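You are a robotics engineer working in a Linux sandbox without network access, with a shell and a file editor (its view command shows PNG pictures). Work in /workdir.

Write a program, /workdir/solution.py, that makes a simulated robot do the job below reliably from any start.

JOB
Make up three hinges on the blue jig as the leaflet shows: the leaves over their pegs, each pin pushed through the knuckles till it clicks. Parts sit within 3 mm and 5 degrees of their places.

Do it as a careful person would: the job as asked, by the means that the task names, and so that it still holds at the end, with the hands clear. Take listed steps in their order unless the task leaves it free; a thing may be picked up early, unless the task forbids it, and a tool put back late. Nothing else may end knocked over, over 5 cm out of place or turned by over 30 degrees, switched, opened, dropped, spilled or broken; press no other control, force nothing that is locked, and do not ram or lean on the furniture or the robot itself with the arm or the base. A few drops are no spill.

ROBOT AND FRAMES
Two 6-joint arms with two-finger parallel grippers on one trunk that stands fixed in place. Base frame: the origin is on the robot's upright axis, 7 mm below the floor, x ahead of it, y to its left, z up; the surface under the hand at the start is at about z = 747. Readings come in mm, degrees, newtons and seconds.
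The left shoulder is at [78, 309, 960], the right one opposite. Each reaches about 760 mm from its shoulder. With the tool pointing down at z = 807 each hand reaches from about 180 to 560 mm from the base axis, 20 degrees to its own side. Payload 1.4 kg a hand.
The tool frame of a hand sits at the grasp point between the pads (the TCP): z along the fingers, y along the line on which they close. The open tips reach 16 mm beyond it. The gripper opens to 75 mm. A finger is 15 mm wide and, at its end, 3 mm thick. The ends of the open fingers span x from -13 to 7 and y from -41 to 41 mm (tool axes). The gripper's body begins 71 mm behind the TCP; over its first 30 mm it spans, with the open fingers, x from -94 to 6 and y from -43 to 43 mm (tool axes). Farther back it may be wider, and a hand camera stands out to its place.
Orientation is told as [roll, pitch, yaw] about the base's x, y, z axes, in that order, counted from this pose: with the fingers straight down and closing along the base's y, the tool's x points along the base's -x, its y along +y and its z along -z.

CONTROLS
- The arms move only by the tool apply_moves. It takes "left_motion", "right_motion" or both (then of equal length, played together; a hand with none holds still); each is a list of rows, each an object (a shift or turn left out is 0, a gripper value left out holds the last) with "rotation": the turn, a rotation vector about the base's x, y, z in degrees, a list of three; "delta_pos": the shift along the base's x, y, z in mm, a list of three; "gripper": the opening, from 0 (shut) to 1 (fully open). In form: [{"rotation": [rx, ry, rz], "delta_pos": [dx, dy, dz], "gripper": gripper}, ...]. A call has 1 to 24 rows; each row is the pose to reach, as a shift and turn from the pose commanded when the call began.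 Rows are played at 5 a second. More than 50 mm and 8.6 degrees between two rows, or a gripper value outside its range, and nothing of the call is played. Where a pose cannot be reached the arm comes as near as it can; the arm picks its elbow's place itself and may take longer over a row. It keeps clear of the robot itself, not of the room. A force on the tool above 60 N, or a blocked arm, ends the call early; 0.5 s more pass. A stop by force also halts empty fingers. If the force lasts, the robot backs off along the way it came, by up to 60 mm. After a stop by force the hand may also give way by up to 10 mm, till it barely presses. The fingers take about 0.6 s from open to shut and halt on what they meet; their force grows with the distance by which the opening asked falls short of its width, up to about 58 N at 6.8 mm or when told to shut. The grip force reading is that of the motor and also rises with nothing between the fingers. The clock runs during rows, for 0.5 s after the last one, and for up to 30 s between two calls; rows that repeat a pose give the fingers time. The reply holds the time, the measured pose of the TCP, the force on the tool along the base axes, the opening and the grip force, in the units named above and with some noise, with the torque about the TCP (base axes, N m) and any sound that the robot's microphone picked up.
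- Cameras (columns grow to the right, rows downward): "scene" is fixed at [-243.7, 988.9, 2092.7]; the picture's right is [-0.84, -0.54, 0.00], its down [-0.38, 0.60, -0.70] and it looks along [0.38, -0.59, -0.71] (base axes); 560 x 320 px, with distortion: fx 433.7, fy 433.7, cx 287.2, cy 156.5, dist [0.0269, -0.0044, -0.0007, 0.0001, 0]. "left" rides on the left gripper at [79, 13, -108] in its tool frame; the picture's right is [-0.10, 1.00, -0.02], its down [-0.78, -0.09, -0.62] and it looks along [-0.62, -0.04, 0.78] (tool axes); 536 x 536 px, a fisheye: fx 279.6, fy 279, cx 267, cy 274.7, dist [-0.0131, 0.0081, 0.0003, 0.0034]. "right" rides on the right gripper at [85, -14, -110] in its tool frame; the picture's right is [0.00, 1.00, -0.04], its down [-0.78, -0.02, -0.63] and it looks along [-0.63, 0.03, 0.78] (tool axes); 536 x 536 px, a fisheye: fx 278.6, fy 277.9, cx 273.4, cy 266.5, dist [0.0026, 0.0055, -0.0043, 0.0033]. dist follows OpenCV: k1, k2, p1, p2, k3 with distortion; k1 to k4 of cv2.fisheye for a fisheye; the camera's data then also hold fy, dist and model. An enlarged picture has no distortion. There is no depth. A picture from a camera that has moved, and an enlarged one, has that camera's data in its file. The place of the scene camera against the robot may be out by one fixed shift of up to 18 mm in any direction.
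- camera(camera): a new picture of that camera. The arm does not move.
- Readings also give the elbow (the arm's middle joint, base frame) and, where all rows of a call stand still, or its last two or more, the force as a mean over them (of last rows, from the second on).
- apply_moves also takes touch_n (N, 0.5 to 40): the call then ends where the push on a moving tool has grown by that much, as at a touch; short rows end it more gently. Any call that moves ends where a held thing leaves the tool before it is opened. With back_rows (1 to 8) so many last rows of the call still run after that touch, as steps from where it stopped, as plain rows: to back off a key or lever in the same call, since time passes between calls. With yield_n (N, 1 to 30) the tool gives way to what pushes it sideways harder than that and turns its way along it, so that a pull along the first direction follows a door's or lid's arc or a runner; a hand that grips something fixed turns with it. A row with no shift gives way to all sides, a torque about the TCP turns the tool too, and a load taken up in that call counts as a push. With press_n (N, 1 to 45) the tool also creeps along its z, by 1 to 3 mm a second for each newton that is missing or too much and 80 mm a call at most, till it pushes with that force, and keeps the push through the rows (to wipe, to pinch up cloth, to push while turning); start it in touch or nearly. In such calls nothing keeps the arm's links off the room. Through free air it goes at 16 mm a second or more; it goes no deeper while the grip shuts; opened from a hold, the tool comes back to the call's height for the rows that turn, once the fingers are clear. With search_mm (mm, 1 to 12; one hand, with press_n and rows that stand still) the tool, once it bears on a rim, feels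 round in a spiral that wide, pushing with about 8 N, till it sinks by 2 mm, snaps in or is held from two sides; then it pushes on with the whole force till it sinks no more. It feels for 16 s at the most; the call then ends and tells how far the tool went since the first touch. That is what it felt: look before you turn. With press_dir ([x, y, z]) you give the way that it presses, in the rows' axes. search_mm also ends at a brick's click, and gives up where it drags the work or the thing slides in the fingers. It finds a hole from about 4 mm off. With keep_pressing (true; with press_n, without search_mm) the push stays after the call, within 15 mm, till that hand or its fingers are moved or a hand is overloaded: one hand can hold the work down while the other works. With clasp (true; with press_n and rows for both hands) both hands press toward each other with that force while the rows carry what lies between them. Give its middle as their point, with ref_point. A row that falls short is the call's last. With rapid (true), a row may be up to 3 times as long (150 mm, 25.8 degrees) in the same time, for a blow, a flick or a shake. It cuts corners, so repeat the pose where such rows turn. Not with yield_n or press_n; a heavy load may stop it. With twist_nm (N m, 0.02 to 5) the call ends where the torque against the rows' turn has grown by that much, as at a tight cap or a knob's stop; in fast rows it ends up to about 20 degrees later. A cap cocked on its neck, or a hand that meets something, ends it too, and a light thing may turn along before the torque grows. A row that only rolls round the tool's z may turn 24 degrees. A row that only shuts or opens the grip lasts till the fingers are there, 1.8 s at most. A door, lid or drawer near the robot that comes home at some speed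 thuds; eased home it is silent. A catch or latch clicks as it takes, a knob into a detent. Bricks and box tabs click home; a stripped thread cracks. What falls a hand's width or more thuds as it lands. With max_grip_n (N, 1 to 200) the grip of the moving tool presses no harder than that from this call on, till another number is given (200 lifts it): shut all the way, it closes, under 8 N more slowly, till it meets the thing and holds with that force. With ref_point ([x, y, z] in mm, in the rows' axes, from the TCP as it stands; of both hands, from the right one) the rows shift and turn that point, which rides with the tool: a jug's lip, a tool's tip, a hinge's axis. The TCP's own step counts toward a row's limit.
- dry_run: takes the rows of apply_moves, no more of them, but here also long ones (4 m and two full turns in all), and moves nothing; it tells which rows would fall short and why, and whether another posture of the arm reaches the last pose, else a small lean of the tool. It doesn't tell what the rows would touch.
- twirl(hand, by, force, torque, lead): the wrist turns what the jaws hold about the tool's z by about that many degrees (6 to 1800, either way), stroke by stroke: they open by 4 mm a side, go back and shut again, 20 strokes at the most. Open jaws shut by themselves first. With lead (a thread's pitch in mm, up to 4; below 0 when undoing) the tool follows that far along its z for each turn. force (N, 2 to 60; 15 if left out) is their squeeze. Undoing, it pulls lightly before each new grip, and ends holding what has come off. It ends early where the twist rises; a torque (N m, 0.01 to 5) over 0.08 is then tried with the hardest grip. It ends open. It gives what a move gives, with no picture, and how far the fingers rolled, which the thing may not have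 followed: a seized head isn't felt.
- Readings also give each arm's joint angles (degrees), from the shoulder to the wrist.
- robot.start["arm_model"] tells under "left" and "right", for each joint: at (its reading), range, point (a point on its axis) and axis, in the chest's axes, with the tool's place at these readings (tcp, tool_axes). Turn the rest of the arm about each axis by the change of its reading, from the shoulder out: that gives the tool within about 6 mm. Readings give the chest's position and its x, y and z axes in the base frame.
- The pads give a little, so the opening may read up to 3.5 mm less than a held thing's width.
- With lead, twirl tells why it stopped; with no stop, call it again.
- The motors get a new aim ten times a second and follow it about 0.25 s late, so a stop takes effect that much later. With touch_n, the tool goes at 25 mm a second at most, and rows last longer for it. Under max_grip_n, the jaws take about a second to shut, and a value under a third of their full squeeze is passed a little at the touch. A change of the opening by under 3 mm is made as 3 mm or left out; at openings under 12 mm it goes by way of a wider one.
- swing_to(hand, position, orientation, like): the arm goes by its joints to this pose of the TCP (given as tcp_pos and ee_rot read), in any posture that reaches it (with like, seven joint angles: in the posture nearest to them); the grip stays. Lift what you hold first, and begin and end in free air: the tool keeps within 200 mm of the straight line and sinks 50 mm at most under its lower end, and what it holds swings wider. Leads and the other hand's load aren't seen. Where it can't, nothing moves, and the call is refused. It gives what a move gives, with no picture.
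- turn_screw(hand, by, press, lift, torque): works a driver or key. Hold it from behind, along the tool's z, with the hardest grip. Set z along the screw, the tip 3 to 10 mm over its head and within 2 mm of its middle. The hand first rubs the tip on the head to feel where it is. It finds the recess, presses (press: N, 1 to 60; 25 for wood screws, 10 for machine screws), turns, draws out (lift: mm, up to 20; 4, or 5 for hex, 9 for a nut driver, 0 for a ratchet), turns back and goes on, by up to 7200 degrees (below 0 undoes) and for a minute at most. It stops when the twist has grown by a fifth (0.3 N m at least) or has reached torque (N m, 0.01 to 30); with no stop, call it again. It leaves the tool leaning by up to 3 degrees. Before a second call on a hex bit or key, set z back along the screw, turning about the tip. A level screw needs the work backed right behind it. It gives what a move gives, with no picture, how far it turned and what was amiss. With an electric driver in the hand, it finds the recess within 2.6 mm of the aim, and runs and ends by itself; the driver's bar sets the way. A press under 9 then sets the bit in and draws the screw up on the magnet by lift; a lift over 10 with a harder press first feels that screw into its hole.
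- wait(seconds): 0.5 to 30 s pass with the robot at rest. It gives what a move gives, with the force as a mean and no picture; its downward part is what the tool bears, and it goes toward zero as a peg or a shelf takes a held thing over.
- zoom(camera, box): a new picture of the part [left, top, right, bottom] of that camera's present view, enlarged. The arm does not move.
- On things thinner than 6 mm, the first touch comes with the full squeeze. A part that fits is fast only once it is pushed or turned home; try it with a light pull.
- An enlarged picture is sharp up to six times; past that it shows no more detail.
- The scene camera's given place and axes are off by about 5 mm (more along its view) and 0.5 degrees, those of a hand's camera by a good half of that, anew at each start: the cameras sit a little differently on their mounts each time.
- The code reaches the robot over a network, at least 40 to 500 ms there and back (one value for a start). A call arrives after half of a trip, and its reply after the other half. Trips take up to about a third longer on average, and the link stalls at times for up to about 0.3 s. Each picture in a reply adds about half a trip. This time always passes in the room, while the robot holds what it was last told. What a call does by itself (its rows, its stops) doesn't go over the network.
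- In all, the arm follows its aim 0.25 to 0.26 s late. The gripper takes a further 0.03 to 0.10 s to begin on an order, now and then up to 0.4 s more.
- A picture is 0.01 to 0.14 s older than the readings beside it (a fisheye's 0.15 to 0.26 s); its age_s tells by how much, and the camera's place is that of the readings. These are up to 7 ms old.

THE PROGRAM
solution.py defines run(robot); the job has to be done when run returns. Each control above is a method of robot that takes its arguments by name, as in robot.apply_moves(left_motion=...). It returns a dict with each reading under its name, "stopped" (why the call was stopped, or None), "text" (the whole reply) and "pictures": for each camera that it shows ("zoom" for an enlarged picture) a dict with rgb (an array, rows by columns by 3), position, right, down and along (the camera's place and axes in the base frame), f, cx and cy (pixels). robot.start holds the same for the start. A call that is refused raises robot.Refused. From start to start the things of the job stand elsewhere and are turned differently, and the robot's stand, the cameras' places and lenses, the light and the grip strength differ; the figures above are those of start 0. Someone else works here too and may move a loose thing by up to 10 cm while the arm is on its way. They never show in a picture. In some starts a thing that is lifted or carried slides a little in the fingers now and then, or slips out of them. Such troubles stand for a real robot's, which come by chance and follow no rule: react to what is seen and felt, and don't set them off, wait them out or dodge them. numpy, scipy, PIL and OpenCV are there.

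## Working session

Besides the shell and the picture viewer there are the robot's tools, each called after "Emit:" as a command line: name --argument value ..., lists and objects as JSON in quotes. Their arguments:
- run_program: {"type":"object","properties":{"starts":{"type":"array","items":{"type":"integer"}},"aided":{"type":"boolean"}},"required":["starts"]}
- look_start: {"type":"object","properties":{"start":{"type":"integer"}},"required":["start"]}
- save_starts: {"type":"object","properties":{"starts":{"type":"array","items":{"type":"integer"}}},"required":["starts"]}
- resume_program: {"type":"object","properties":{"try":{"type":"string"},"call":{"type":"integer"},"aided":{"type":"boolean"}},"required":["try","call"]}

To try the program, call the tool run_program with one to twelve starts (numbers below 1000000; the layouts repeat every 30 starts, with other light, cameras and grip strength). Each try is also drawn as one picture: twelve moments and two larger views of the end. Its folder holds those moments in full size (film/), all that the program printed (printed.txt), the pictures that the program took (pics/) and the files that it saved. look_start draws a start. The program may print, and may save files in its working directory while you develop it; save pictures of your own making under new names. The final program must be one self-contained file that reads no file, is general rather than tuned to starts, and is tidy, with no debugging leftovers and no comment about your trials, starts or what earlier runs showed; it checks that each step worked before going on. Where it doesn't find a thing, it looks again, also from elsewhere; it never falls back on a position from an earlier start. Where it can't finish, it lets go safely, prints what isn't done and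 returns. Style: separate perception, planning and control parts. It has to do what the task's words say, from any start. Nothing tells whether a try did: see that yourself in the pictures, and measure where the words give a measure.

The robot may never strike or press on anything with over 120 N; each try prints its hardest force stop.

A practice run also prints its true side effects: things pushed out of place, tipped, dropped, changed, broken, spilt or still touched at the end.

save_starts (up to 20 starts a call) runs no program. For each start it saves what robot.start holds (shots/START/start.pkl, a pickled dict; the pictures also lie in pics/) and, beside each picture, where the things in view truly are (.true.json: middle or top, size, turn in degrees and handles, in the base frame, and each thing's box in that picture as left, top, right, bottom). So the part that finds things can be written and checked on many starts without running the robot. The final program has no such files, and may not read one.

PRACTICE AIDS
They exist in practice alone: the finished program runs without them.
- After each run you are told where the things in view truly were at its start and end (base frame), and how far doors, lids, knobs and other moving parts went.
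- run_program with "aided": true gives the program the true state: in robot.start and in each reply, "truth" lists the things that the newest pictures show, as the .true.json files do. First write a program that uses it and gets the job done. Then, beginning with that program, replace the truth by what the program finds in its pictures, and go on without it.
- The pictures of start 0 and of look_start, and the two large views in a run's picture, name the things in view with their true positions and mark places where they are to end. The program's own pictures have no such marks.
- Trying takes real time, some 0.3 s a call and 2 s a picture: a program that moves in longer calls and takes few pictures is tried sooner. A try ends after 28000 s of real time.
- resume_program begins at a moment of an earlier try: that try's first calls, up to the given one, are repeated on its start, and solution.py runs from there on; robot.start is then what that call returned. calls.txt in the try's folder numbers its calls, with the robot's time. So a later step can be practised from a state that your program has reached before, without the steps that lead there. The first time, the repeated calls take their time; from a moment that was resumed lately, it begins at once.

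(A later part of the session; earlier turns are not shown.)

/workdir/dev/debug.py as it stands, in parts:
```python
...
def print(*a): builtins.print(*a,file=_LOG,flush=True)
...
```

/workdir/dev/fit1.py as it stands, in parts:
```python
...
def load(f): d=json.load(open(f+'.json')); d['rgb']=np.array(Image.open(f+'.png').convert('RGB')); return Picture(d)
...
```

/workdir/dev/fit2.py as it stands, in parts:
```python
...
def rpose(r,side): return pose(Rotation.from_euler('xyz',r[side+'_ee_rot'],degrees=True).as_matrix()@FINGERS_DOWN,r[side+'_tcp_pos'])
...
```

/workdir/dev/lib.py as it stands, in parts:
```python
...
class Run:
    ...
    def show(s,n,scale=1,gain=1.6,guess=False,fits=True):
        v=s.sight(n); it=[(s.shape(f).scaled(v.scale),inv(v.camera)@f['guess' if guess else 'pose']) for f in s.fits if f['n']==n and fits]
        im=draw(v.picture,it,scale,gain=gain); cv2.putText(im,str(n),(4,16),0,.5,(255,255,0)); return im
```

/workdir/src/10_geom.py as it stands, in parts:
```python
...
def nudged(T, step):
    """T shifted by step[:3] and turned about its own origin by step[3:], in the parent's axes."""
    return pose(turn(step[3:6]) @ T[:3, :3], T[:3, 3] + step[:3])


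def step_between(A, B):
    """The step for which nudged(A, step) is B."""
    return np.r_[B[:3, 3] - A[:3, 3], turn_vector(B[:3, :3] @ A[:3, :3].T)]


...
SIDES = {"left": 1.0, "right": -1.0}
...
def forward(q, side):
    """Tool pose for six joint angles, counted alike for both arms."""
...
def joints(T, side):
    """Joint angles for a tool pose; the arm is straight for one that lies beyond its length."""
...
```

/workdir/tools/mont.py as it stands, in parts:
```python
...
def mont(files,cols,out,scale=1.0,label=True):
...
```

Emit:
run_program --starts '[0,1,2,3]' --aided true

```text
start 0: the program ran to its end; ended at 143 s after 87 calls; force stops 0; side effects: hg rest left is still touched; picture: runs/011_start0/film.png
truly, at the start (base frame, mm): two-knuckle leaf middle [534.0, -256.0, 766.0], turned -93.0 degrees; one-knuckle leaf middle [530.0, 253.0, 766.0], turned -100.0 degrees; two-knuckle leaf middle [518.0, 323.0, 766.0], turned -83.0 degrees; one-knuckle leaf middle [554.0, -342.0, 766.0], turned -78.0 degrees; two-knuckle leaf middle [541.0, 184.0, 766.0], turned -89.0 degrees; one-knuckle leaf middle [555.0, -411.0, 766.0], turned -93.0 degrees; hinge pin middle [436.0, -270.0, 766.0], turned -89.0 degrees; hinge pin middle [437.0, -312.0, 766.0], turned -89.0 degrees; hinge pin middle [438.0, -354.0, 766.0], turned -89.0 degrees
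truly, at the end (base frame, mm): two-knuckle leaf middle [503.0, -124.0, 777.0], turned -89.0 degrees; one-knuckle leaf middle [530.0, 253.0, 766.0], turned -100.0 degrees; two-knuckle leaf middle [518.0, 323.0, 766.0], turned -83.0 degrees; one-knuckle leaf middle [554.0, -342.0, 766.0], turned -78.0 degrees; two-knuckle leaf middle [541.0, 184.0, 766.0], turned -89.0 degrees; one-knuckle leaf middle [555.0, -411.0, 766.0], turned -93.0 degrees; hinge pin middle [436.0, -270.0, 766.0], turned -89.0 degrees; hinge pin middle [437.0, -312.0, 766.0], turned -89.0 degrees; hinge pin middle [438.0, -354.0, 766.0], turned -89.0 degrees; hinge leaflet middle [721.0, 89.0, 882.0], turned -86.0 degrees
spy)
         ~~~~^^^^^^
  File "solution.py", line 1165, in run
    job.fit_all(kind)
    ~~~~~~~~~~~^^^^^^
  File "solution.py", line 1148, in fit_all
    hold = self.pick(arm, part, grasp)
  File "solution.py", line 1206, in g
    try: r=f(self,*a,**k); return r
           ~^^^^^^^^^^^^^
  File "solution.py", line 1045, in pick
    raise Mishap(f"the {part.kind} was missed")
          ~~~~~~^^^^^^^^^^^^^^^^^^^^^^^^^^^^^^^
  File "solution.py", line 1234, in _mis
    print('MISHAP',*a); raise _Stop(*a)
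                        ^^^^^^^^^^^^^^^
<run_path>._Stop: the two-knuckle leaf was missed

start 1: the program ran to its end; ended at 695 s after 507 calls; force stops 0; side effects: none; picture: runs/011_start1/film.png
truly, at the start (base frame, mm): two-knuckle leaf middle [652.0, -389.0, 761.0], turned 87.0 degrees; one-knuckle leaf middle [645.0, -241.0, 761.0], turned -78.0 degrees; two-knuckle leaf middle [541.0, 267.0, 761.0], turned -78.0 degrees; one-knuckle leaf middle [658.0, -299.0, 761.0], turned -79.0 degrees; two-knuckle leaf middle [559.0, 209.0, 761.0], turned -79.0 degrees; one-knuckle leaf middle [525.0, 348.0, 761.0], turned 99.0 degrees; hinge pin middle [533.0, -267.0, 762.0], turned -78.0 degrees; hinge pin middle [542.0, -310.0, 762.0], turned -78.0 degrees; hinge pin middle [550.0, -352.0, 762.0], turned -78.0 degrees
truly, at the end (base frame, mm): two-knuckle leaf middle [574.0, -116.0, 773.0], turned -78.0 degrees; one-knuckle leaf middle [559.0, -47.0, 773.0], turned -78.0 degrees; two-knuckle leaf middle [553.0, -16.0, 773.0], turned -78.0 degrees; one-knuckle leaf middle [580.0, -146.0, 773.0], turned -79.0 degrees; two-knuckle leaf middle [533.0, 83.0, 773.0], turned -78.0 degrees; one-knuckle leaf middle [539.0, 53.0, 773.0], turned -78.0 degrees; hinge pin middle [559.0, -135.0, 773.0], turned -78.0 degrees; hinge pin middle [542.0, -35.0, 773.0], turned -78.0 degrees; hinge pin middle [529.0, 67.0, 773.0], turned -77.0 degrees

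start 2: the program ran to its end; ended at 571 s after 355 calls; force stops 0; side effects: none; picture: runs/011_start2/film.png
truly, at the start (base frame, mm): two-knuckle leaf middle [496.0, -286.0, 751.0], turned -107.0 degrees; one-knuckle leaf middle [585.0, 292.0, 751.0], turned -87.0 degrees; two-knuckle leaf middle [568.0, 213.0, 751.0], turned -99.0 degrees; one-knuckle leaf middle [485.0, -377.0, 751.0], turned -82.0 degrees; two-knuckle leaf middle [548.0, 145.0, 751.0], turned -92.0 degrees; one-knuckle leaf middle [468.0, -456.0, 751.0], turned -93.0 degrees; hinge pin middle [373.0, -285.0, 752.0], turned -99.0 degrees; hinge pin middle [367.0, -327.0, 752.0], turned -99.0 degrees; hinge pin middle [360.0, -370.0, 752.0], turned -99.0 degrees
truly, at the end (base frame, mm): two-knuckle leaf middle [465.0, -156.0, 763.0], turned -98.0 degrees; one-knuckle leaf middle [491.0, 12.0, 763.0], turned -99.0 degrees; two-knuckle leaf middle [481.0, -57.0, 763.0], turned -98.0 degrees; one-knuckle leaf middle [460.0, -186.0, 763.0], turned -99.0 degrees; two-knuckle leaf middle [496.0, 43.0, 763.0], turned -98.0 degrees; one-knuckle leaf middle [476.0, -87.0, 763.0], turned -99.0 degrees; hinge pin middle [454.0, 33.0, 763.0], turned -97.0 degrees; hinge pin middle [461.0, -69.0, 763.0], turned -98.0 degrees; hinge pin middle [433.0, -167.0, 763.0], turned -98.0 degrees

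start 3: the program ran to its end; ended at 529 s after 346 calls; force stops 0; side effects: hg pin2 is still touched; picture: runs/011_start3/film.png
truly, at the start (base frame, mm): two-knuckle leaf middle [442.0, 485.0, 755.0], turned -73.0 degrees; one-knuckle leaf middle [576.0, -69.0, 755.0], turned -83.0 degrees; two-knuckle leaf middle [474.0, 430.0, 755.0], turned -79.0 degrees; one-knuckle leaf middle [582.0, -150.0, 755.0], turned -79.0 degrees; two-knuckle leaf middle [487.0, 359.0, 755.0], turned -79.0 degrees; one-knuckle leaf middle [595.0, -221.0, 755.0], turned -79.0 degrees; hinge pin middle [457.0, -105.0, 755.0], turned -79.0 degrees; hinge pin middle [465.0, -146.0, 755.0], turned -79.0 degrees; hinge pin middle [473.0, -189.0, 755.0], turned -79.0 degrees
truly, at the end (base frame, mm): two-knuckle leaf middle [530.0, 254.0, 752.0], turned -82.0 degrees; one-knuckle leaf middle [505.0, 19.0, 767.0], turned -81.0 degrees; two-knuckle leaf middle [500.0, 49.0, 767.0], turned -79.0 degrees; one-knuckle leaf middle [487.0, 117.0, 767.0], turned -79.0 degrees; two-knuckle leaf middle [481.0, 146.0, 767.0], turned -79.0 degrees; one-knuckle leaf middle [534.0, 224.0, 751.0], turned -83.0 degrees; hinge pin middle [493.0, 233.0, 764.0], turned -80.0 degrees; hinge pin middle [463.0, 26.0, 766.0], turned -79.0 degrees; hinge pin middle [397.0, 115.0, 787.0], turned -79.0 degrees; hinge leaflet middle [701.0, 270.0, 877.0], turned -74.0 degrees
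solution.py", line 1206, in g
    try: r=f(self,*a,**k); return r
           ~^^^^^^^^^^^^^
  File "solution.py", line 1112, in place_pin
    jig = self.locate_jig(arm.look(), self.calibration.jig, (3, 4, 3, 0.7, 0.7, 0.7, 0), [Part(PIN, arm.tool @ hold, self.scale)])
  File "solution.py", line 1015, in locate_jig
    raise Mishap("the jig does not look as it should")
          ~~~~~~^^^^^^^^^^^^^^^^^^^^^^^^^^^^^^^^^^^^^^
  File "solution.py", line 1234, in _mis
    print('MISHAP',*a); raise _Stop(*a)
                        ^^^^^^^^^^^^^^^
<run_path>._Stop: the jig does not look as it should
```

```bash
cd /workdir && cat runs/011_start2/dev.txt | cut -c1-200 | grep -v "^   lower" ; tail -8 runs/011_start0/dev.txt | cut -c1-200
```

```text
[4-21] 30s calibrate left scale 1.040 jig [472.35 -72.83 760.13] -9.2 err [ 0.  -0.6  0.3  0.8 -1.5 -0.2] jig62 jig75 jig65 jig65 jig65 jig65 jig70 jig60 jig60 jig60 jig60 jig68
[24-41] 63s calibrate right scale 1.041 jig [478.71 -66.98 758.78] -8.0 err [ 0.5 -0.7 -0.1 -1.2  0.8  0.6] jig71 jig80 jig74 jig74 jig74 jig74 jig80 jig72 jig72 jig72 jig72 jig71
[1-50] 89s survey 
    one [  46.3 -366.7  -12.5   -0.3    0.     6.2] 0.74
    two [  46.8 -223.3  -13.4   -1.2    0.    -8. ] 0.70
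    one [  47.8 -283.3  -11.4   -0.2   -0.1   17.4] 0.66
    hin [ -98.6 -268.    -9.8    0.    -0.9    0.4] 0.61
    hin [ -98.5 -224.1  -10.7    0.    -0.8    0.2] 0.59
    hin [ -90.9 -313.9  -14.6   -0.     0.7    0.9] 0.55
    two [ 35.2 205.6 -14.2   0.5  -0.1   6.2] 0.67
    one [ 45.3 385.7 -12.4   0.6   0.5  12. ] 0.63
    two [ 43.3 275.5 -12.5   0.5  -0.    0. ] 0.64 jig71 jig80 jig74 jig74 jig74 jig74 jig80 jig72 jig72 jig72 jig72 jig71
[52-59] 109s pick two right p20 at [  46.8 -223.3  -13.4   -1.2    0.    -8. ] gap-width -1.1 hold [ 1.4 -0.   0.9  0.4 -0.1  0.1] two81 two79
   seated? 0.84 [-0.05  0.24  0.54 -0.23  0.22  0.  ]
[60-79] 136s place_leaf two 2 jig74 two80 jig83 two84 jig83
[81-90] 158s pick two left p20 at [ 35.2 205.6 -14.2   0.5  -0.1   6.2] gap-width -1.1 hold [ 0.1 -0.  -0.2 -0.2  0.1  0. ] two78 two76
   seated? 0.82 [-0.18 -0.38  0.06 -0.06  0.08  0.07]
[91-110] 185s place_leaf two 0 jig61 two81 jig76 two82 jig77
[111-120] 200s pick two left p20 at [ 43.7 276.2 -13.    0.7   0.3  -0.1] gap-width -1.1 hold [ 0.2 -0.   0.2  0.   0.  -0.1] two76 two76
   seated? 0.83 [-0.11  0.04  0.56  0.07  0.26  0.18]
[121-140] 228s place_leaf two 1 jig61 two83 jig79 two83 jig81
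[143-153] 252s pick one right p20 at [  46.3 -366.7  -12.5   -0.3    0.     6.2] gap-width -1.1 hold [ 1.9 -0.3  1.5  0.7 -0.5 -0.2] one86 one84
   seated? 0.69 [-0.57  0.11  0.84 -0.21  0.43  0.11]
[154-173] 283s place_leaf one 1 jig73 one80 jig85 one69 jig80
[175-182] 300s pick one left p20 at [ 45.6 387.7 -13.3   0.2   0.3  12.1] gap-width -0.8 hold [ 0.  -0.3  0.7 -0.2  0.1  0.1] one84 one82
   seated? 0.74 [-0.34 -0.21  0.23 -0.08  0.16 -0.  ]
[183-196] 323s place_leaf one 0 jig59 one78 jig81 one74 jig77
[199-210] 346s pick one right p20 at [  48.6 -281.9  -14.7   -0.2   -0.7   17.1] gap-width -0.8 hold [ 0.7 -0.4  1.4 -0.4 -0.1 -0.1] one86 one87
   seated? 0.7 [-0.89 -0.24  0.73 -0.11  0.33  0.19]
[211-226] 370s place_leaf one 2 jig69 one83 jig81 one70 jig74
[227-236] 386s pick hin right p15 at [ -90.9 -313.9  -14.6   -0.     0.7    0.9] gap-width -1.7 hold [ 2.4  0.1 -0.7 -0.2 -0.4  0.3] hin78 hin86
   push -66 [-65.5  -0.3  -0.3  -0.2   0.1  -0.2] [-2.4  0.5  0.2] 9.7
   push -53 [-54.8  -1.1  -1.1  -0.4   0.2  -0.1] [-1.2 -0.2  0.2] 9.7
   push -41 [-43.2  -0.9  -1.4  -0.5   0.3  -0.1] [-0.9 -0.8  0.4] 9.7
   push -29 [-36.5  -2.6  -2.   -0.6   1.6   0.2] [-2.3  0.4 -0.1] 9.7
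   push -16 [-30.   -2.9  -4.   -0.9   2.8   0.6] [-2.  -0.6  0.3] 9.7
   push -4 [-27.4  -3.7  -4.2  -1.2   4.9   1. ] [-4.8  1.1  0.4] 9.7
   push 0 [-27.1  -3.7  -4.3  -1.1   5.5   1.1] [-5.2  0.7  1.2] 9.7
   push 3 [-27.3  -3.9  -4.8  -1.    6.3   1.2] [-5.3  0.8  3.5] 9.7
   push 6 [-27.   -3.9  -4.7  -1.2   6.8   1.3] [-6.9  1.3  1.4] 9.7
   push 9 [-26.8  -4.1  -4.8  -1.1   7.4   1.3] [-6.6  1.2  2. ] 9.7
   push 12 [-26.6  -4.1  -5.   -1.3   8.    1.4] [-7.3  0.9  1.9] 9.7
   push 15 [-26.7  -4.1  -5.2  -1.4   8.4   1.4] [-8.   0.5  2.9] 9.7
   push 18 [-26.3  -4.   -5.2  -1.3   9.1   1.4] [-6.9  1.7  3.4] 9.7
   push 21 [-26.2  -4.   -5.4  -1.2   9.7   1.4] [-8.4  2.4  3. ] 9.7
   push 24 [-26.1  -4.1  -5.5  -1.4  10.3   1.5] [-9.   1.2  3.9] 9.7
   push 27 [-26.1  -4.1  -5.7  -1.3  11.    1.6] [-9.3  2.6  3.8] 9.7
   push 30 [-25.8  -4.2  -5.8  -1.2  11.6   1.7] [-9.4  1.   3.5] 9.7
   push 33 [-25.8  -4.2  -6.   -1.4  12.2   1.7] [-9.   1.9  4.7] 9.7
   push 36 [-21.   -4.6  -6.2  -1.2  11.9   1.6] [-9.1  1.3  2.9] 9.7
   push 39 [-16.6  -4.2  -6.   -1.2  11.7   1.6] [-8.2  2.2  3.4] 9.7
[237-269] 436s place_pin 2 jig61 hin79 jig83
[270-278] 448s pick hin right p15 at [ -98.3 -224.9   -9.5    0.    -0.2    0.6] gap-width -1.7 hold [-0.3 -0.  -0.5 -0.  -0.  -0. ] hin79 hin90
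   push -66 [-66.4  -1.3  -0.5  -0.1   0.   -0. ] [-2.  -0.6 -0.9] 9.7
   push -53 [-54.6  -0.7  -1.   -0.3   0.3  -0. ] [-1.3 -1.4 -1.1] 9.7
   push -41 [-42.2  -0.5  -1.5  -0.4   0.2  -0. ] [-2.1 -1.7 -1.4] 9.7
   push -29 [-37.2  -1.7  -0.9  -0.7   1.4   0.5] [-2.  -0.9  0.8] 9.7
   push -16 [-32.1  -2.   -1.7  -0.9   3.2   0.8] [-2.1 -1.   0. ] 9.7
   push -4 [-28.4  -2.7  -2.5  -1.8   4.2   1.3] [-5.8 -0.9  1.1] 9.7
   push 0 [-28.   -2.9  -2.8  -1.9   4.9   1.4] [-7.5 -1.1  0.8] 9.7
   push 3 [-27.8  -3.1  -3.2  -1.9   5.5   1.4] [-8.9 -2.2  1.7] 9.7
   push 6 [-27.7  -3.   -3.2  -2.1   5.9   1.4] [-8.  -0.7  1.5] 9.7
   push 9 [-27.3  -3.3  -3.6  -2.2   6.4   1.5] [-7.8 -1.   0.8] 9.7
   push 12 [-27.2  -3.3  -3.7  -2.3   6.9   1.6] [-8.  -1.2  2.2] 9.7
   push 15 [-27.1  -3.3  -4.4  -2.4   7.6   1.7] [-14.1  -4.3   2.3] 9.7
   push 18 [-27.   -3.1  -4.1  -2.5   7.9   1.8] [-8.7 -0.6  1.3] 9.7
   push 21 [-26.5  -3.2  -4.2  -2.5   8.5   1.9] [-9.4 -0.8  1.6] 9.7
   push 24 [-26.4  -3.2  -4.4  -2.7   9.2   1.8] [-9.8  0.2  0.8] 9.7
   push 27 [-26.2  -3.4  -4.6  -2.8   9.8   1.7] [-11.2   0.2   1.7] 9.7
   push 30 [-25.9  -3.6  -5.   -2.9  10.4   1.8] [-16.   -4.9   1.9] 9.7
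   push 33 [-25.9  -3.4  -4.6  -3.   10.8   1.8] [-10.7  -0.2   1.4] 10.0
   push 36 [-25.8  -3.5  -4.6  -2.9  11.4   1.9] [-11.1   0.4   2. ] 10.0
   push 39 [-25.5  -3.4  -4.8  -3.2  12.    1.9] [-10.2   0.7   2.1] 10.0
[279-311] 499s place_pin 0 jig59 hin83 jig83
[312-322] 516s pick hin right p10 at [ -95.5 -269.8  -11.     0.    -0.9   -0.2] gap-width -1.4 hold [ 0.8  0.1 -1.  -0.1 -0.4  0.4] hin84 hin82
   push -66 [-69.1  -0.7  -0.5  -0.2   0.7   0.1] [-1.  -0.9 -0.3] 10.0
   push -53 [-54.4  -0.8  -0.3  -0.1   0.5  -0. ] [-1.4 -0.4  0. ] 10.0
   push -41 [-42.1  -1.5  -0.7  -0.1   0.4   0. ] [-2.1 -1.  -0.6] 10.0
   push -29 [-39.3  -2.7  -0.2  -1.    1.9   0.5] [-4.1 -1.5  0.6] 10.0
   push -16 [-32.3  -3.1  -0.2  -0.9   3.2   0.6] [-4.1  0.2  1.5] 10.0
   push -4 [-31.3  -3.9  -1.5  -1.4   5.3   1. ] [-5.8  0.   0.7] 10.0
   push 0 [-30.9  -4.2  -1.7  -1.4   6.1   1.2] [-6.9  1.2  1.5] 10.0
   push 3 [-30.7  -4.2  -1.8  -1.6   6.7   1.2] [-5.7  0.2  0.5] 10.0
   push 6 [-30.2  -4.5  -2.   -1.6   7.1   1.3] [-7.1  0.9  0.9] 10.0
   push 9 [-29.8  -4.6  -2.1  -1.7   7.7   1.4] [-8.6  0.6  0.7] 10.0
   push 12 [-29.6  -4.6  -2.1  -1.8   8.4   1.4] [-8.1  0.5  1.6] 10.0
   push 15 [-29.4  -4.6  -2.1  -1.8   8.8   1.4] [-9.4  0.5  2.3] 10.0
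   push 18 [-27.3  -4.6  -2.1  -1.7   9.1   1.4] [-8.4  0.   1.8] 10.0
   push 21 [-25.3  -4.3  -2.2  -1.5   9.4   1.4] [-8.  -0.3  0.5] 10.0
   push 24 [-22.4  -4.2  -2.1  -1.6   9.6   1.4] [-7.3  0.   1.5] 10.0
   push 27 [-19.6  -4.1  -2.3  -1.6   9.7   1.3] [-7.3  0.8  1.3] 10.0
   push 30 [-16.6  -4.4  -2.4  -1.6   9.7   1.3] [-8.7  0.2  1.7] 10.0
   push 33 [-13.6  -4.1  -2.4  -1.6   9.7   1.3] [-8.8 -0.4  2.2] 10.0
   push 36 [-9.9 -4.2 -2.4 -1.5  9.7  1.2] [-7.4  0.2  2.1] 10.0
   push 39 [-7.5 -4.  -2.3 -1.6  9.7  1.3] [-8.   0.4  1.5] 10.0
[323-354] 565s place_pin 1 jig63 hin75 jig83
cpu 40
    raise Mishap(f"the {part.kind} was missed")
          ~~~~~~^^^^^^^^^^^^^^^^^^^^^^^^^^^^^^^
  File "solution.py", line 1234, in _mis
    print('MISHAP',*a); raise _Stop(*a)
                        ^^^^^^^^^^^^^^^
<run_path>._Stop: the two-knuckle leaf was missed

cpu 25
```

View /workdir/runs/011_start2/film.png

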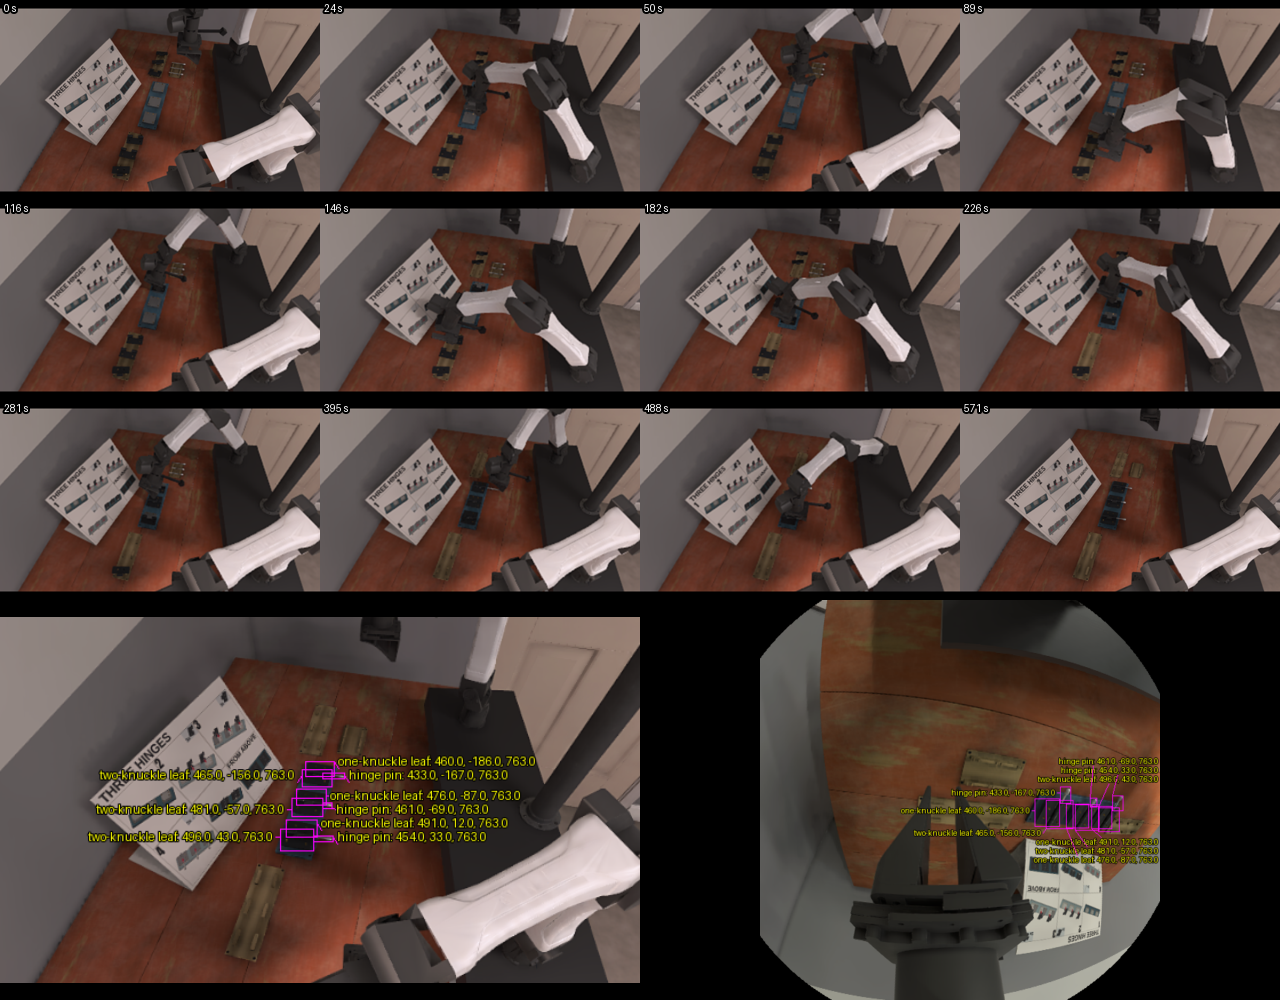

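```bash
cd /workdir && for s in 1 3; do grep -v "^   lower" runs/011_start$s/dev.txt | awk '/push/{c++; if(c%3!=0) next} {print}' | cut -c1-170 | grep -v "^    \|File\|calibrate" ; done; grep -A3 "^\[" runs/011_start0/dev.txt | tail -12 | cut -c1-200
```

```text
[1-50] 78s survey 
[51-59] 93s pick two left p20 at [ 63.2 214.6 -10.4   0.2   0.2  -2.1] gap-width -1.3 hold [ 2.8  0.1  0.9 -0.2 -0.3 -0.2] two83 two86
   seated? 0.82 [-0.74 -0.21 -0.   -0.11  0.09 -0.71]
[60-79] 117s place_leaf two 0 jig70 two81 jig75 two82 jig76
[80-92] 133s pick two left p30 at [ 45.5 282.2 -12.5   0.1  -0.3  -0.3] gap-width -1.3 hold [-0.7  0.  -1.1 -0.  -0.  -0.4] two80 two83
   seated? 0.84 [-0.28  0.07  0.63 -0.14  0.27  0.02]
[93-112] 160s place_leaf two 1 jig69 two79 jig77 two84 jig76
[115-126] 183s pick two right p30 at [  25.9 -353.8  -12.7    0.2    0.4  165.6] gap-width -1.3 hold [ 1.4  0.1 -2.3  0.3 -0.4 -0.3] two91 two91
[127-134] 197s lay_down [-115.   -50.   -24.9    0.     0.   108. ] -> [-114.4  -49.2  -24.4   -0.1   -0.2  108. ] two85
[135-148] 219s pick two right p20 at [-114.4  -49.2  -24.4   -0.1   -0.2  108. ] gap-width -1.3 hold [-0.1 -0.  -2.  -0.1 -0.1  0.1] two91 two86
   seated? 0.86 [-0.5  -0.12  0.57 -0.17  0.13 -0.11]
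[149-169] 247s place_leaf two 2 jig72 two88 jig84 two86 jig83
[170-181] 263s pick one right p25 at [  48.6 -203.9  -17.7   -0.6   -2.2   -1.2] gap-width -0.8 hold [ 0.2 -0.3  0.2 -0.5  0.  -0.1] one89 one89
   seated? 0.74 [-0.72 -0.23  0.09  0.12 -0.16  0.31]
[182-252] 348s place_leaf one 1 one83 jig86 one83 jig84 one83 jig79 one85 jig81 one85 jig81 one74 jig77
[253-269] 369s pick one right p30 at [  46.4 -267.2  -13.2   -0.    -0.1   -0.3] gap-width -0.8 hold [ 0.3 -0.3  0.3  0.2 -0.1 -0.1] one90 one88
   seated? 0.79 [-0.22  0.15 -0.01  0.25 -0.04  0.13]
[270-287] 391s place_leaf one 2 jig73 one85 jig83 one79 jig78
[289-299] 411s pick one left p20 at [ 48.9 362.5  -8.4  -0.8  -0.5 177. ] gap-width -0.8 hold [-0.8 -0.3  0.1  0.1  0.  -0.1] one82 one82
[300-306] 423s lay_down [-115.   100.   -24.9   -0.    -0.  -132. ] -> [-117.1  101.4  -22.7   -0.5    0.5 -132.2] one87
[307-319] 444s pick one left p20 at [-117.1  101.4  -22.7   -0.5    0.5 -132.2] gap-width -0.8 hold [ 0.9 -0.  -1.7  0.7 -0.1 -0.2] one81 one90
   seated? 0.79 [ 0.15 -0.31  0.06 -0.08 -0.08  0.05]
[320-347] 482s place_leaf one 0 jig64 one80 jig73 one81 jig78 one79 jig76
[350-365] 509s pick hin right p20 at [ -98.6 -266.9  -11.     0.    -1.1    0.3] gap-width -1.0 hold [-1.2 -0.  -3.1  0.2  0.2  0.2] hin83 hin80
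   push -42 [-43.4  -0.9   1.1  -0.4   0.2  -0.1] [-2.6 -1.2 -0.2] 10.3
   push -4 [-30.9  -3.    4.2  -1.8   5.4   0.7] [-7.  -3.5  3.7] 10.3
   push 6 [-29.2  -3.4   3.3  -1.9   6.8   0.7] [-7.9 -3.5  2.8] 10.3
   push 15 [-22.3  -3.4   1.6  -1.9   7.6   0.6] [-8.2 -3.4  3.6] 10.3
   push 24 [-15.8  -3.    0.2  -1.9   8.    0.6] [-8.1 -2.1  3.6] 10.3
   push 33 [-8.6 -3.2 -0.3 -2.   8.5  0.7] [-8.9 -2.9  1.6] 10.3
[366-402] 557s place_pin 1 jig64 hin62 jig76
[403-418] 576s pick hin right p20 at [ -96.4 -221.8  -11.5    0.    -0.9    0.3] gap-width -1.0 hold [-2.1 -0.  -1.9 -0.1  0.4  0. ] hin74 hin79
   push -67 [-69.1  -1.   -1.1  -0.3   0.2  -0.1] [-1.5 -0.5  0.4] 10.6
   push -29 [-38.9  -2.2   0.5  -0.6   1.7  -0.1] [-4.6 -1.2  1.5] 10.6
   push 0 [-31.8  -3.1   0.1  -1.3   6.2   0.2] [-7.7 -1.7  2.8] 10.3
   push 9 [-30.9  -2.9  -0.6  -1.3   8.    0.2] [-9.3 -2.5  4.3] 10.3
   push 18 [-30.2  -3.4  -0.8  -1.2   9.9   0.3] [-10.5  -2.5   4.2] 10.3
   push 27 [-18.4  -3.1  -2.6  -1.1   9.4   0.2] [-9.9 -2.   3.7] 10.3
   push 36 [-11.2  -3.   -3.1  -1.1   9.8   0.3] [-15.8  -5.3   5.7] 10.3
[419-455] 624s place_pin 2 jig62 hin76 jig84
[456-468] 639s pick hin right p25 at [ -96.5 -317.3  -10.8    0.    -0.9    0.1] gap-width -1.3 hold [ 1.9  0.   1.4 -0.  -0.1  0.3] hin79 hin80
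   push -54 [-54.6   0.3  -1.3  -0.1  -0.1  -0.2] [-1.2 -1.5 -0.1] 10.3
   push -17 [-31.9  -0.6   1.6  -1.1   2.7   0.3] [-5.6 -3.   2.5] 10.3
   push 3 [-29.3  -1.6   1.3  -2.4   5.8   0.6] [-8.3 -3.5  4.4] 10.3
   push 12 [-16.5  -1.3  -1.4  -2.    5.3   0.7] [-7.5 -2.9  3.5] 10.3
   push 21 [-7.2 -1.1 -1.5 -2.   5.5  0.8] [-7.4 -3.1  2.7] 10.3
   push 30 [ 0.2 -0.7 -1.5 -2.   5.8  0.8] [-6.2 -3.3  2.4] 10.3
   push 39 [ 5.2 -0.5 -1.2 -2.4  6.5  0.8] [-7.4 -2.4  3.6] 10.3
[469-505] 689s place_pin 0 jig60 hin69 jig71
cpu 45
[1-48] 82s survey 
[49-60] 100s pick two left p20 at [ 27.  336.1 -12.8   0.6  -0.7   6.4] gap-width -1.2 hold [-0.8  0.   0.1 -0.3  0.2 -0.1] two81 two75
   seated? 0.8 [-0.27 -0.21 -0.13  0.11 -0.02  0.02]
[61-80] 126s place_leaf two 0 jig63 two80 jig75 two80 jig78
[81-88] 137s pick two left p20 at [ 48.9 200.8 -16.1   2.2  -1.8   1.8] gap-width -1.2 hold [ 0.7  0.1  0.5 -0.4 -0.1 -0.1] two80 two79
   seated? 0.83 [-0.12 -0.03  0.41  0.16  0.16 -0.02]
[89-103] 158s place_leaf two 1 jig65 two83 jig75 two83 jig74
[104-115] 174s pick two left p20 at [ 45.3 278.5 -12.   -0.2  -0.3  -0.3] gap-width -1.2 hold [-1.1  0.1 -0.3  0.1  0.1  0. ] two78 two80
   seated? 0.83 [-0.03  0.16  0.52 -0.27  0.28 -0.03]
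[116-134] 201s place_leaf two 2 jig63 two76 jig77 two83 jig80
[136-145] 225s pick one right p20 at [  51.3 -196.6  -22.8   -1.4   -0.3   -3. ] gap-width -0.9 hold [-0.6 -0.4  0.7  0.1  0.3 -0. ] one87 one83
   seated? 0.71 [-0.89 -0.08  0.76 -0.25  0.29 -0.1 ]
[146-163] 248s place_leaf one 2 jig65 one81 jig82 one71 jig80
[164-172] 260s pick one right p30 at [  42.9 -277.9  -14.4   -0.2    0.1    0.1] gap-width -0.9 hold [ 1.7 -0.4  0.5 -0.3 -0.1  0.3] one86 one86
   seated? 0.74 [-0.45  0.36  0.47 -0.37  0.23 -0.33]
[173-187] 282s place_leaf one 1 jig68 one81 jig82 one74 jig82
[188-199] 299s pick one right p20 at [  39.9 -351.3  -17.1   -0.     0.6    0. ] gap-width -0.9 hold [-0.1 -0.4  0.5 -0.1  0.1  0.3] one85 one84
[200-207] 314s lay_down [-115.  -100.   -24.2    0.     0.   -51.2] -> [-115.3  -99.5  -23.5   -0.    -0.2  -51.2] one83
[210-224] 342s pick one left p20 at [-115.3  -99.5  -23.5   -0.    -0.2  -51.2] gap-width -1.3 hold [-1.6 -0.1 -1.9  0.1  0.1  0. ] one77 one81
   seated? 0.65 [-0.15  0.21  0.56  0.15  0.26 -0.02]
[225-240] 365s place_leaf one 0 jig60 one79 jig75 one65 jig78
[242-252] 386s pick hin right p20 at [-105.3 -268.7  -12.3   -0.     0.3    0.2] gap-width -1.6 hold [ 1.8  0.1  0.8  0.1 -0.3  0.2] hin83 hin86
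   push -40 [-42.    0.6  -0.1  -0.1   0.1   0.1] [-1.5 -2.1 -0.6] 9.7
   push -4 [-34.5  -3.   -2.8  -1.9   6.1   1.3] [-6.3 -3.5  2.5] 9.7
   push 6 [-33.5  -3.1  -2.9  -2.1   7.9   1.3] [-8.1 -2.8  3.7] 9.7
   push 15 [-27.1  -2.7  -3.4  -1.9   8.3   1.4] [-7.7 -2.5  2.9] 9.7
   push 24 [-26.2  -2.8  -3.8  -2.1  10.    1.5] [-9.2 -2.2  3.9] 9.7
   push 33 [-25.5  -2.5  -3.9  -2.4  11.6   1.7] [-10.3  -2.4   4.5] 9.7
[253-284] 431s place_pin 2 jig58 hin85 jig78
[287-301] 460s pick hin left p20 at [-105.5 -226.8  -14.2   -0.     0.7    0.5] gap-width -1.6 hold [ 2.1  0.   0.9  0.  -0.   0.1] hin80 hin73
   push -65 [-66.6   0.2  -0.1  -0.    0.3  -0.2] [-1.9 -0.6  0.2] 9.7
   push -28 [-38.6   0.2  -2.6   0.1   2.1  -0.6] [-3.9 -0.7  0.3] 9.7
   push 0 [-36.9   1.   -5.1   0.    8.   -1.1] [-5.7 -2.2  4.2] 9.7
   push 9 [-36.2   1.3  -9.6   0.2   9.2  -1.3] [-6.9 -2.5  1.9] 9.7
   push 18 [-30.    1.2 -12.2   0.2   9.8  -1.3] [-6.9 -2.6  1.5] 9.7
   push 27 [-28.8   1.1 -14.   -0.1  11.3  -1.4] [-8.6 -2.5  1.7] 10.1
   push 36 [-19.4   2.5 -14.5   0.4  11.3  -1.4] [-5.5 -0.6 -1.8] 10.1
[302-331] 503s place_pin 0 jig57 hin76 jig72
[333-344] 525s pick hin right p25 at [ -89.4 -318.8  -12.    -0.     0.    -0.1] gap-width -1.6 hold [ 0.9 -0.  -0.4  0.1 -0.4 -0.7] hin78 hin85
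MISHAP the jig does not look as it should
[345-346] 529s place_pin 1 jig50 jig50
Traceback (most recent call last):
<run_path>._Stop: the jig does not look as it should

cpu 41
--
[52-64] 106s pick two right p20 at [  27.1 -230.5  -12.8   -1.9   -0.3   -4. ] gap-width -1.2 hold [ 0.4 -0.1 -2.   0.3  0.  -0. ] two80 two78
   lower 4.62153522147475 [-0.9  0.2  3.4  0.   0.3  0.1]
   lower 4.12153522147475 [-0.3 -0.3  2.4  0.   0.1 -0.1]
   lower 2.0 [-1.   0.3  1.5  0.   0.2 -0. ]
--
[65-76] 122s place_leaf two 2 jig72 two85 jig86 two86 jig85
MISHAP the two-knuckle leaf was missed
[78-87] 143s pick two left p20 at [ 27.6 345.7 -13.   -0.3   0.1   5.2] gap-width 4.9 hold None two84
Traceback (most recent call last):
  File "solution.py", line 1223, in run
    try: _run(_spy)
```

```bash
cd /workdir && cat > dev/stiff.py <<'EOF'
exec(open('/workdir/dev/lib.py').read())
def jac(q,side):
    T=forward(q,side); J=np.array([step_between(T,forward(q+1e-3*e,side))/1e-3 for e in np.eye(6)]).T
    J[:3]*=np.degrees(1)/1000; return J
def commands(r):
    st=pickle.load(open(f"/workdir/shots/{r.dir.split('start')[-1]}/start.pkl",'rb'))
    cmd={s:rpose(st,s) for s in SIDES}; out=[]
    for n,name,kw,rep in r.log:
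        for s in SIDES:
            if s+'_motion' in kw:
                row=kw[s+'_motion'][-1]; cmd[s]=nudged(cmd[s],np.r_[row['delta_pos'],row['rotation']]); out.append((n,s,cmd[s],rep))
    return out
if __name__=='__main__':
  for name in ('011_start1','011_start2','011_start3'):
    r=Run(name); D=[];Tq=[]
    for n,s,c,rep in commands(r):
        q=joints(rpose(rep,s),s); d=joints(c,s)-q; W=np.r_[rep[s+'_ft_force'],rep[s+'_ft_torque']]
        if np.abs(d).max()>1.0 and s=='right': D.append(d); Tq.append(-jac(q,s).T@W); last=(q,d,W,Tq[-1])
    D=np.array(D);Tq=np.array(Tq); k=(D*Tq).sum(0)/(D*D).sum(0); print(name,len(D),'K Nm/rad',np.degrees(k),'res',(Tq-k*D).std(0),'d rms',D.std(0)); print(last)
EOF
python dev/stiff.py
```

```text
011_start1 69 K Nm/rad [57.63 22.33 47.04 13.03 13.02  2.18] res [0.27 0.53 0.84 0.49 0.09 0.05] d rms [0.48 0.75 0.97 3.51 0.57 0.31]
(array([ 41.7 ,  74.28,  20.34,  66.85, -11.14, -27.93]), array([-0.08, -1.93,  3.91, -1.86, -0.21, -0.02]), array([-1.4 , -1.8 , -0.4 ,  0.02, -0.03,  0.01]), array([ 0.25, -0.47, -0.53, -0.52,  0.07, -0.07]))
011_start2 52 K Nm/rad [ 74.87  51.35 114.23  13.49  11.33   4.13] res [0.26 0.32 0.98 0.4  0.1  0.06] d rms [0.58 0.21 0.51 2.46 1.5  0.32]
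(array([ 29.97,  55.89,  69.22,  56.22,  -1.88, -37.79]), array([-1.47, -0.35, -0.55, -8.3 , -4.7 ,  0.38]), array([-8.  ,  0.4 ,  1.5 ,  0.05,  0.17, -0.04]), array([-1.99, -0.74, -2.07, -1.8 , -0.88,  0.  ]))
011_start3 24 K Nm/rad [71.66 -0.68 59.14 14.05 11.32  2.63] res [0.26 0.48 1.08 0.72 0.09 0.06] d rms [0.69 0.71 1.04 4.38 1.53 0.35]
(array([ 40.52,  62.33,  55.03,  56.31,  -4.55, -26.75]), array([ -1.84,   0.8 ,  -1.15, -12.48,  -4.39,   0.91]), array([-11.4 ,  -2.7 ,   4.9 ,  -0.04,   0.03,  -0.11]), array([-2.56,  0.35, -2.07, -2.65, -0.91,  0.1 ]))
```

```bash
cd /workdir && grep -B2 -A1 "^      \[" runs/011_start*/dev.txt | cut -c1-220 | head -40; sed -n '/^\[170-181/,/^\[182-252/p' runs/011_start1/dev.txt | cut -c1-100; python - <<'EOF'
exec(open('/workdir/dev/lib.py').read())
r=Run('011_start1'); N=sorted(r.sights); print(N[-20:])
r0=Run('011_start0'); N0=sorted(r0.sights)
mont([r.show(n) for n in N[-4:]]+[r.show(N[-7]), r0.show(N0[-1])],3,'/tmp/m.png')
EOF
```

```text
runs/011_start1/dev.txt-   push 30 [ 0.2 -0.7 -1.5 -2.   5.8  0.8] [-6.2 -3.3  2.4] 10.3
runs/011_start1/dev.txt-   push 33 [ 2.4 -1.  -1.7 -1.9  5.8  0.8] [-7.4 -3.2  2.8] 10.3
runs/011_start1/dev.txt:      [499] None ['heard: snap']
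runs/011_start1/dev.txt-   push 36 [ 4.8 -0.4 -1.4 -2.2  6.1  0.8] [-8.3 -2.4  4. ] 10.3
[170-181] 263s pick one right p25 at [  48.6 -203.9  -17.7   -0.6   -2.2   -1.2] gap-width -0.8 hold
   lower 8.608724058278169 [ 2.   1.7 11.7  0.1 -0.5 -0.1]
   lower 8.108724058278169 [ 2.   1.7 11.7  0.1 -0.5 -0.1]
   lower 2.0 [ 5.9  3.1 10.8  0.7 -1.4 -0.2]
   lower 0.5 [ 6.4  3.8 10.9  0.9 -1.5 -0.1]
   lower 8.608724058278169 [ 0.5  0.7 10.   0.1 -0.2 -0. ]
   lower 8.108724058278169 [ 0.6  1.  10.1  0.1 -0.2 -0. ]
   lower 2.0 [ 0.5  0.5  5.7  0.1 -0.2 -0. ]
   lower 0.5 [ 0.5  0.3  5.4 -0.  -0.3 -0.1]
   lower 8.608724058278169 [ 0.9  0.5 10.9  0.1 -0.2 -0.2]
   lower 8.108724058278169 [ 1.   0.7 11.   0.1 -0.3 -0.2]
   lower 2.0 [ 4.1  2.6 10.4  0.6 -1.2 -0.2]
   lower 0.5 [ 4.6  2.6  9.9  0.5 -1.2 -0.2]
   lower 8.608724058278169 [ 2.1  1.4 12.   0.3 -0.5 -0.1]
   lower 8.108724058278169 [ 1.7  1.  11.1  0.2 -0.2 -0.2]
   lower 2.0 [ 5.2  2.6 10.4  0.6 -1.2 -0.1]
   lower 0.5 [ 5.2  2.7 10.4  0.6 -1.2 -0.1]
   lower 8.608724058278169 [ 0.6  0.3 10.3  0.1  0.  -0.1]
   lower 8.108724058278169 [ 0.6  0.6 10.7  0.1  0.  -0.1]
   lower 2.0 [ 0.3  0.6  5.8  0.   0.  -0.1]
   lower 0.5 [ 0.4  0.3  5.7  0.   0.  -0.1]
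   seated? 0.74 [-0.72 -0.23  0.09  0.12 -0.16  0.31]
[182-252] 348s place_leaf one 1 one83 jig86 one83 jig84 one83 jig79 one85 jig81 one85 jig81 one74 ji
[352, 365, 367, 369, 399, 402, 404, 405, 418, 420, 422, 452, 455, 457, 458, 468, 470, 472, 502, 505]
```

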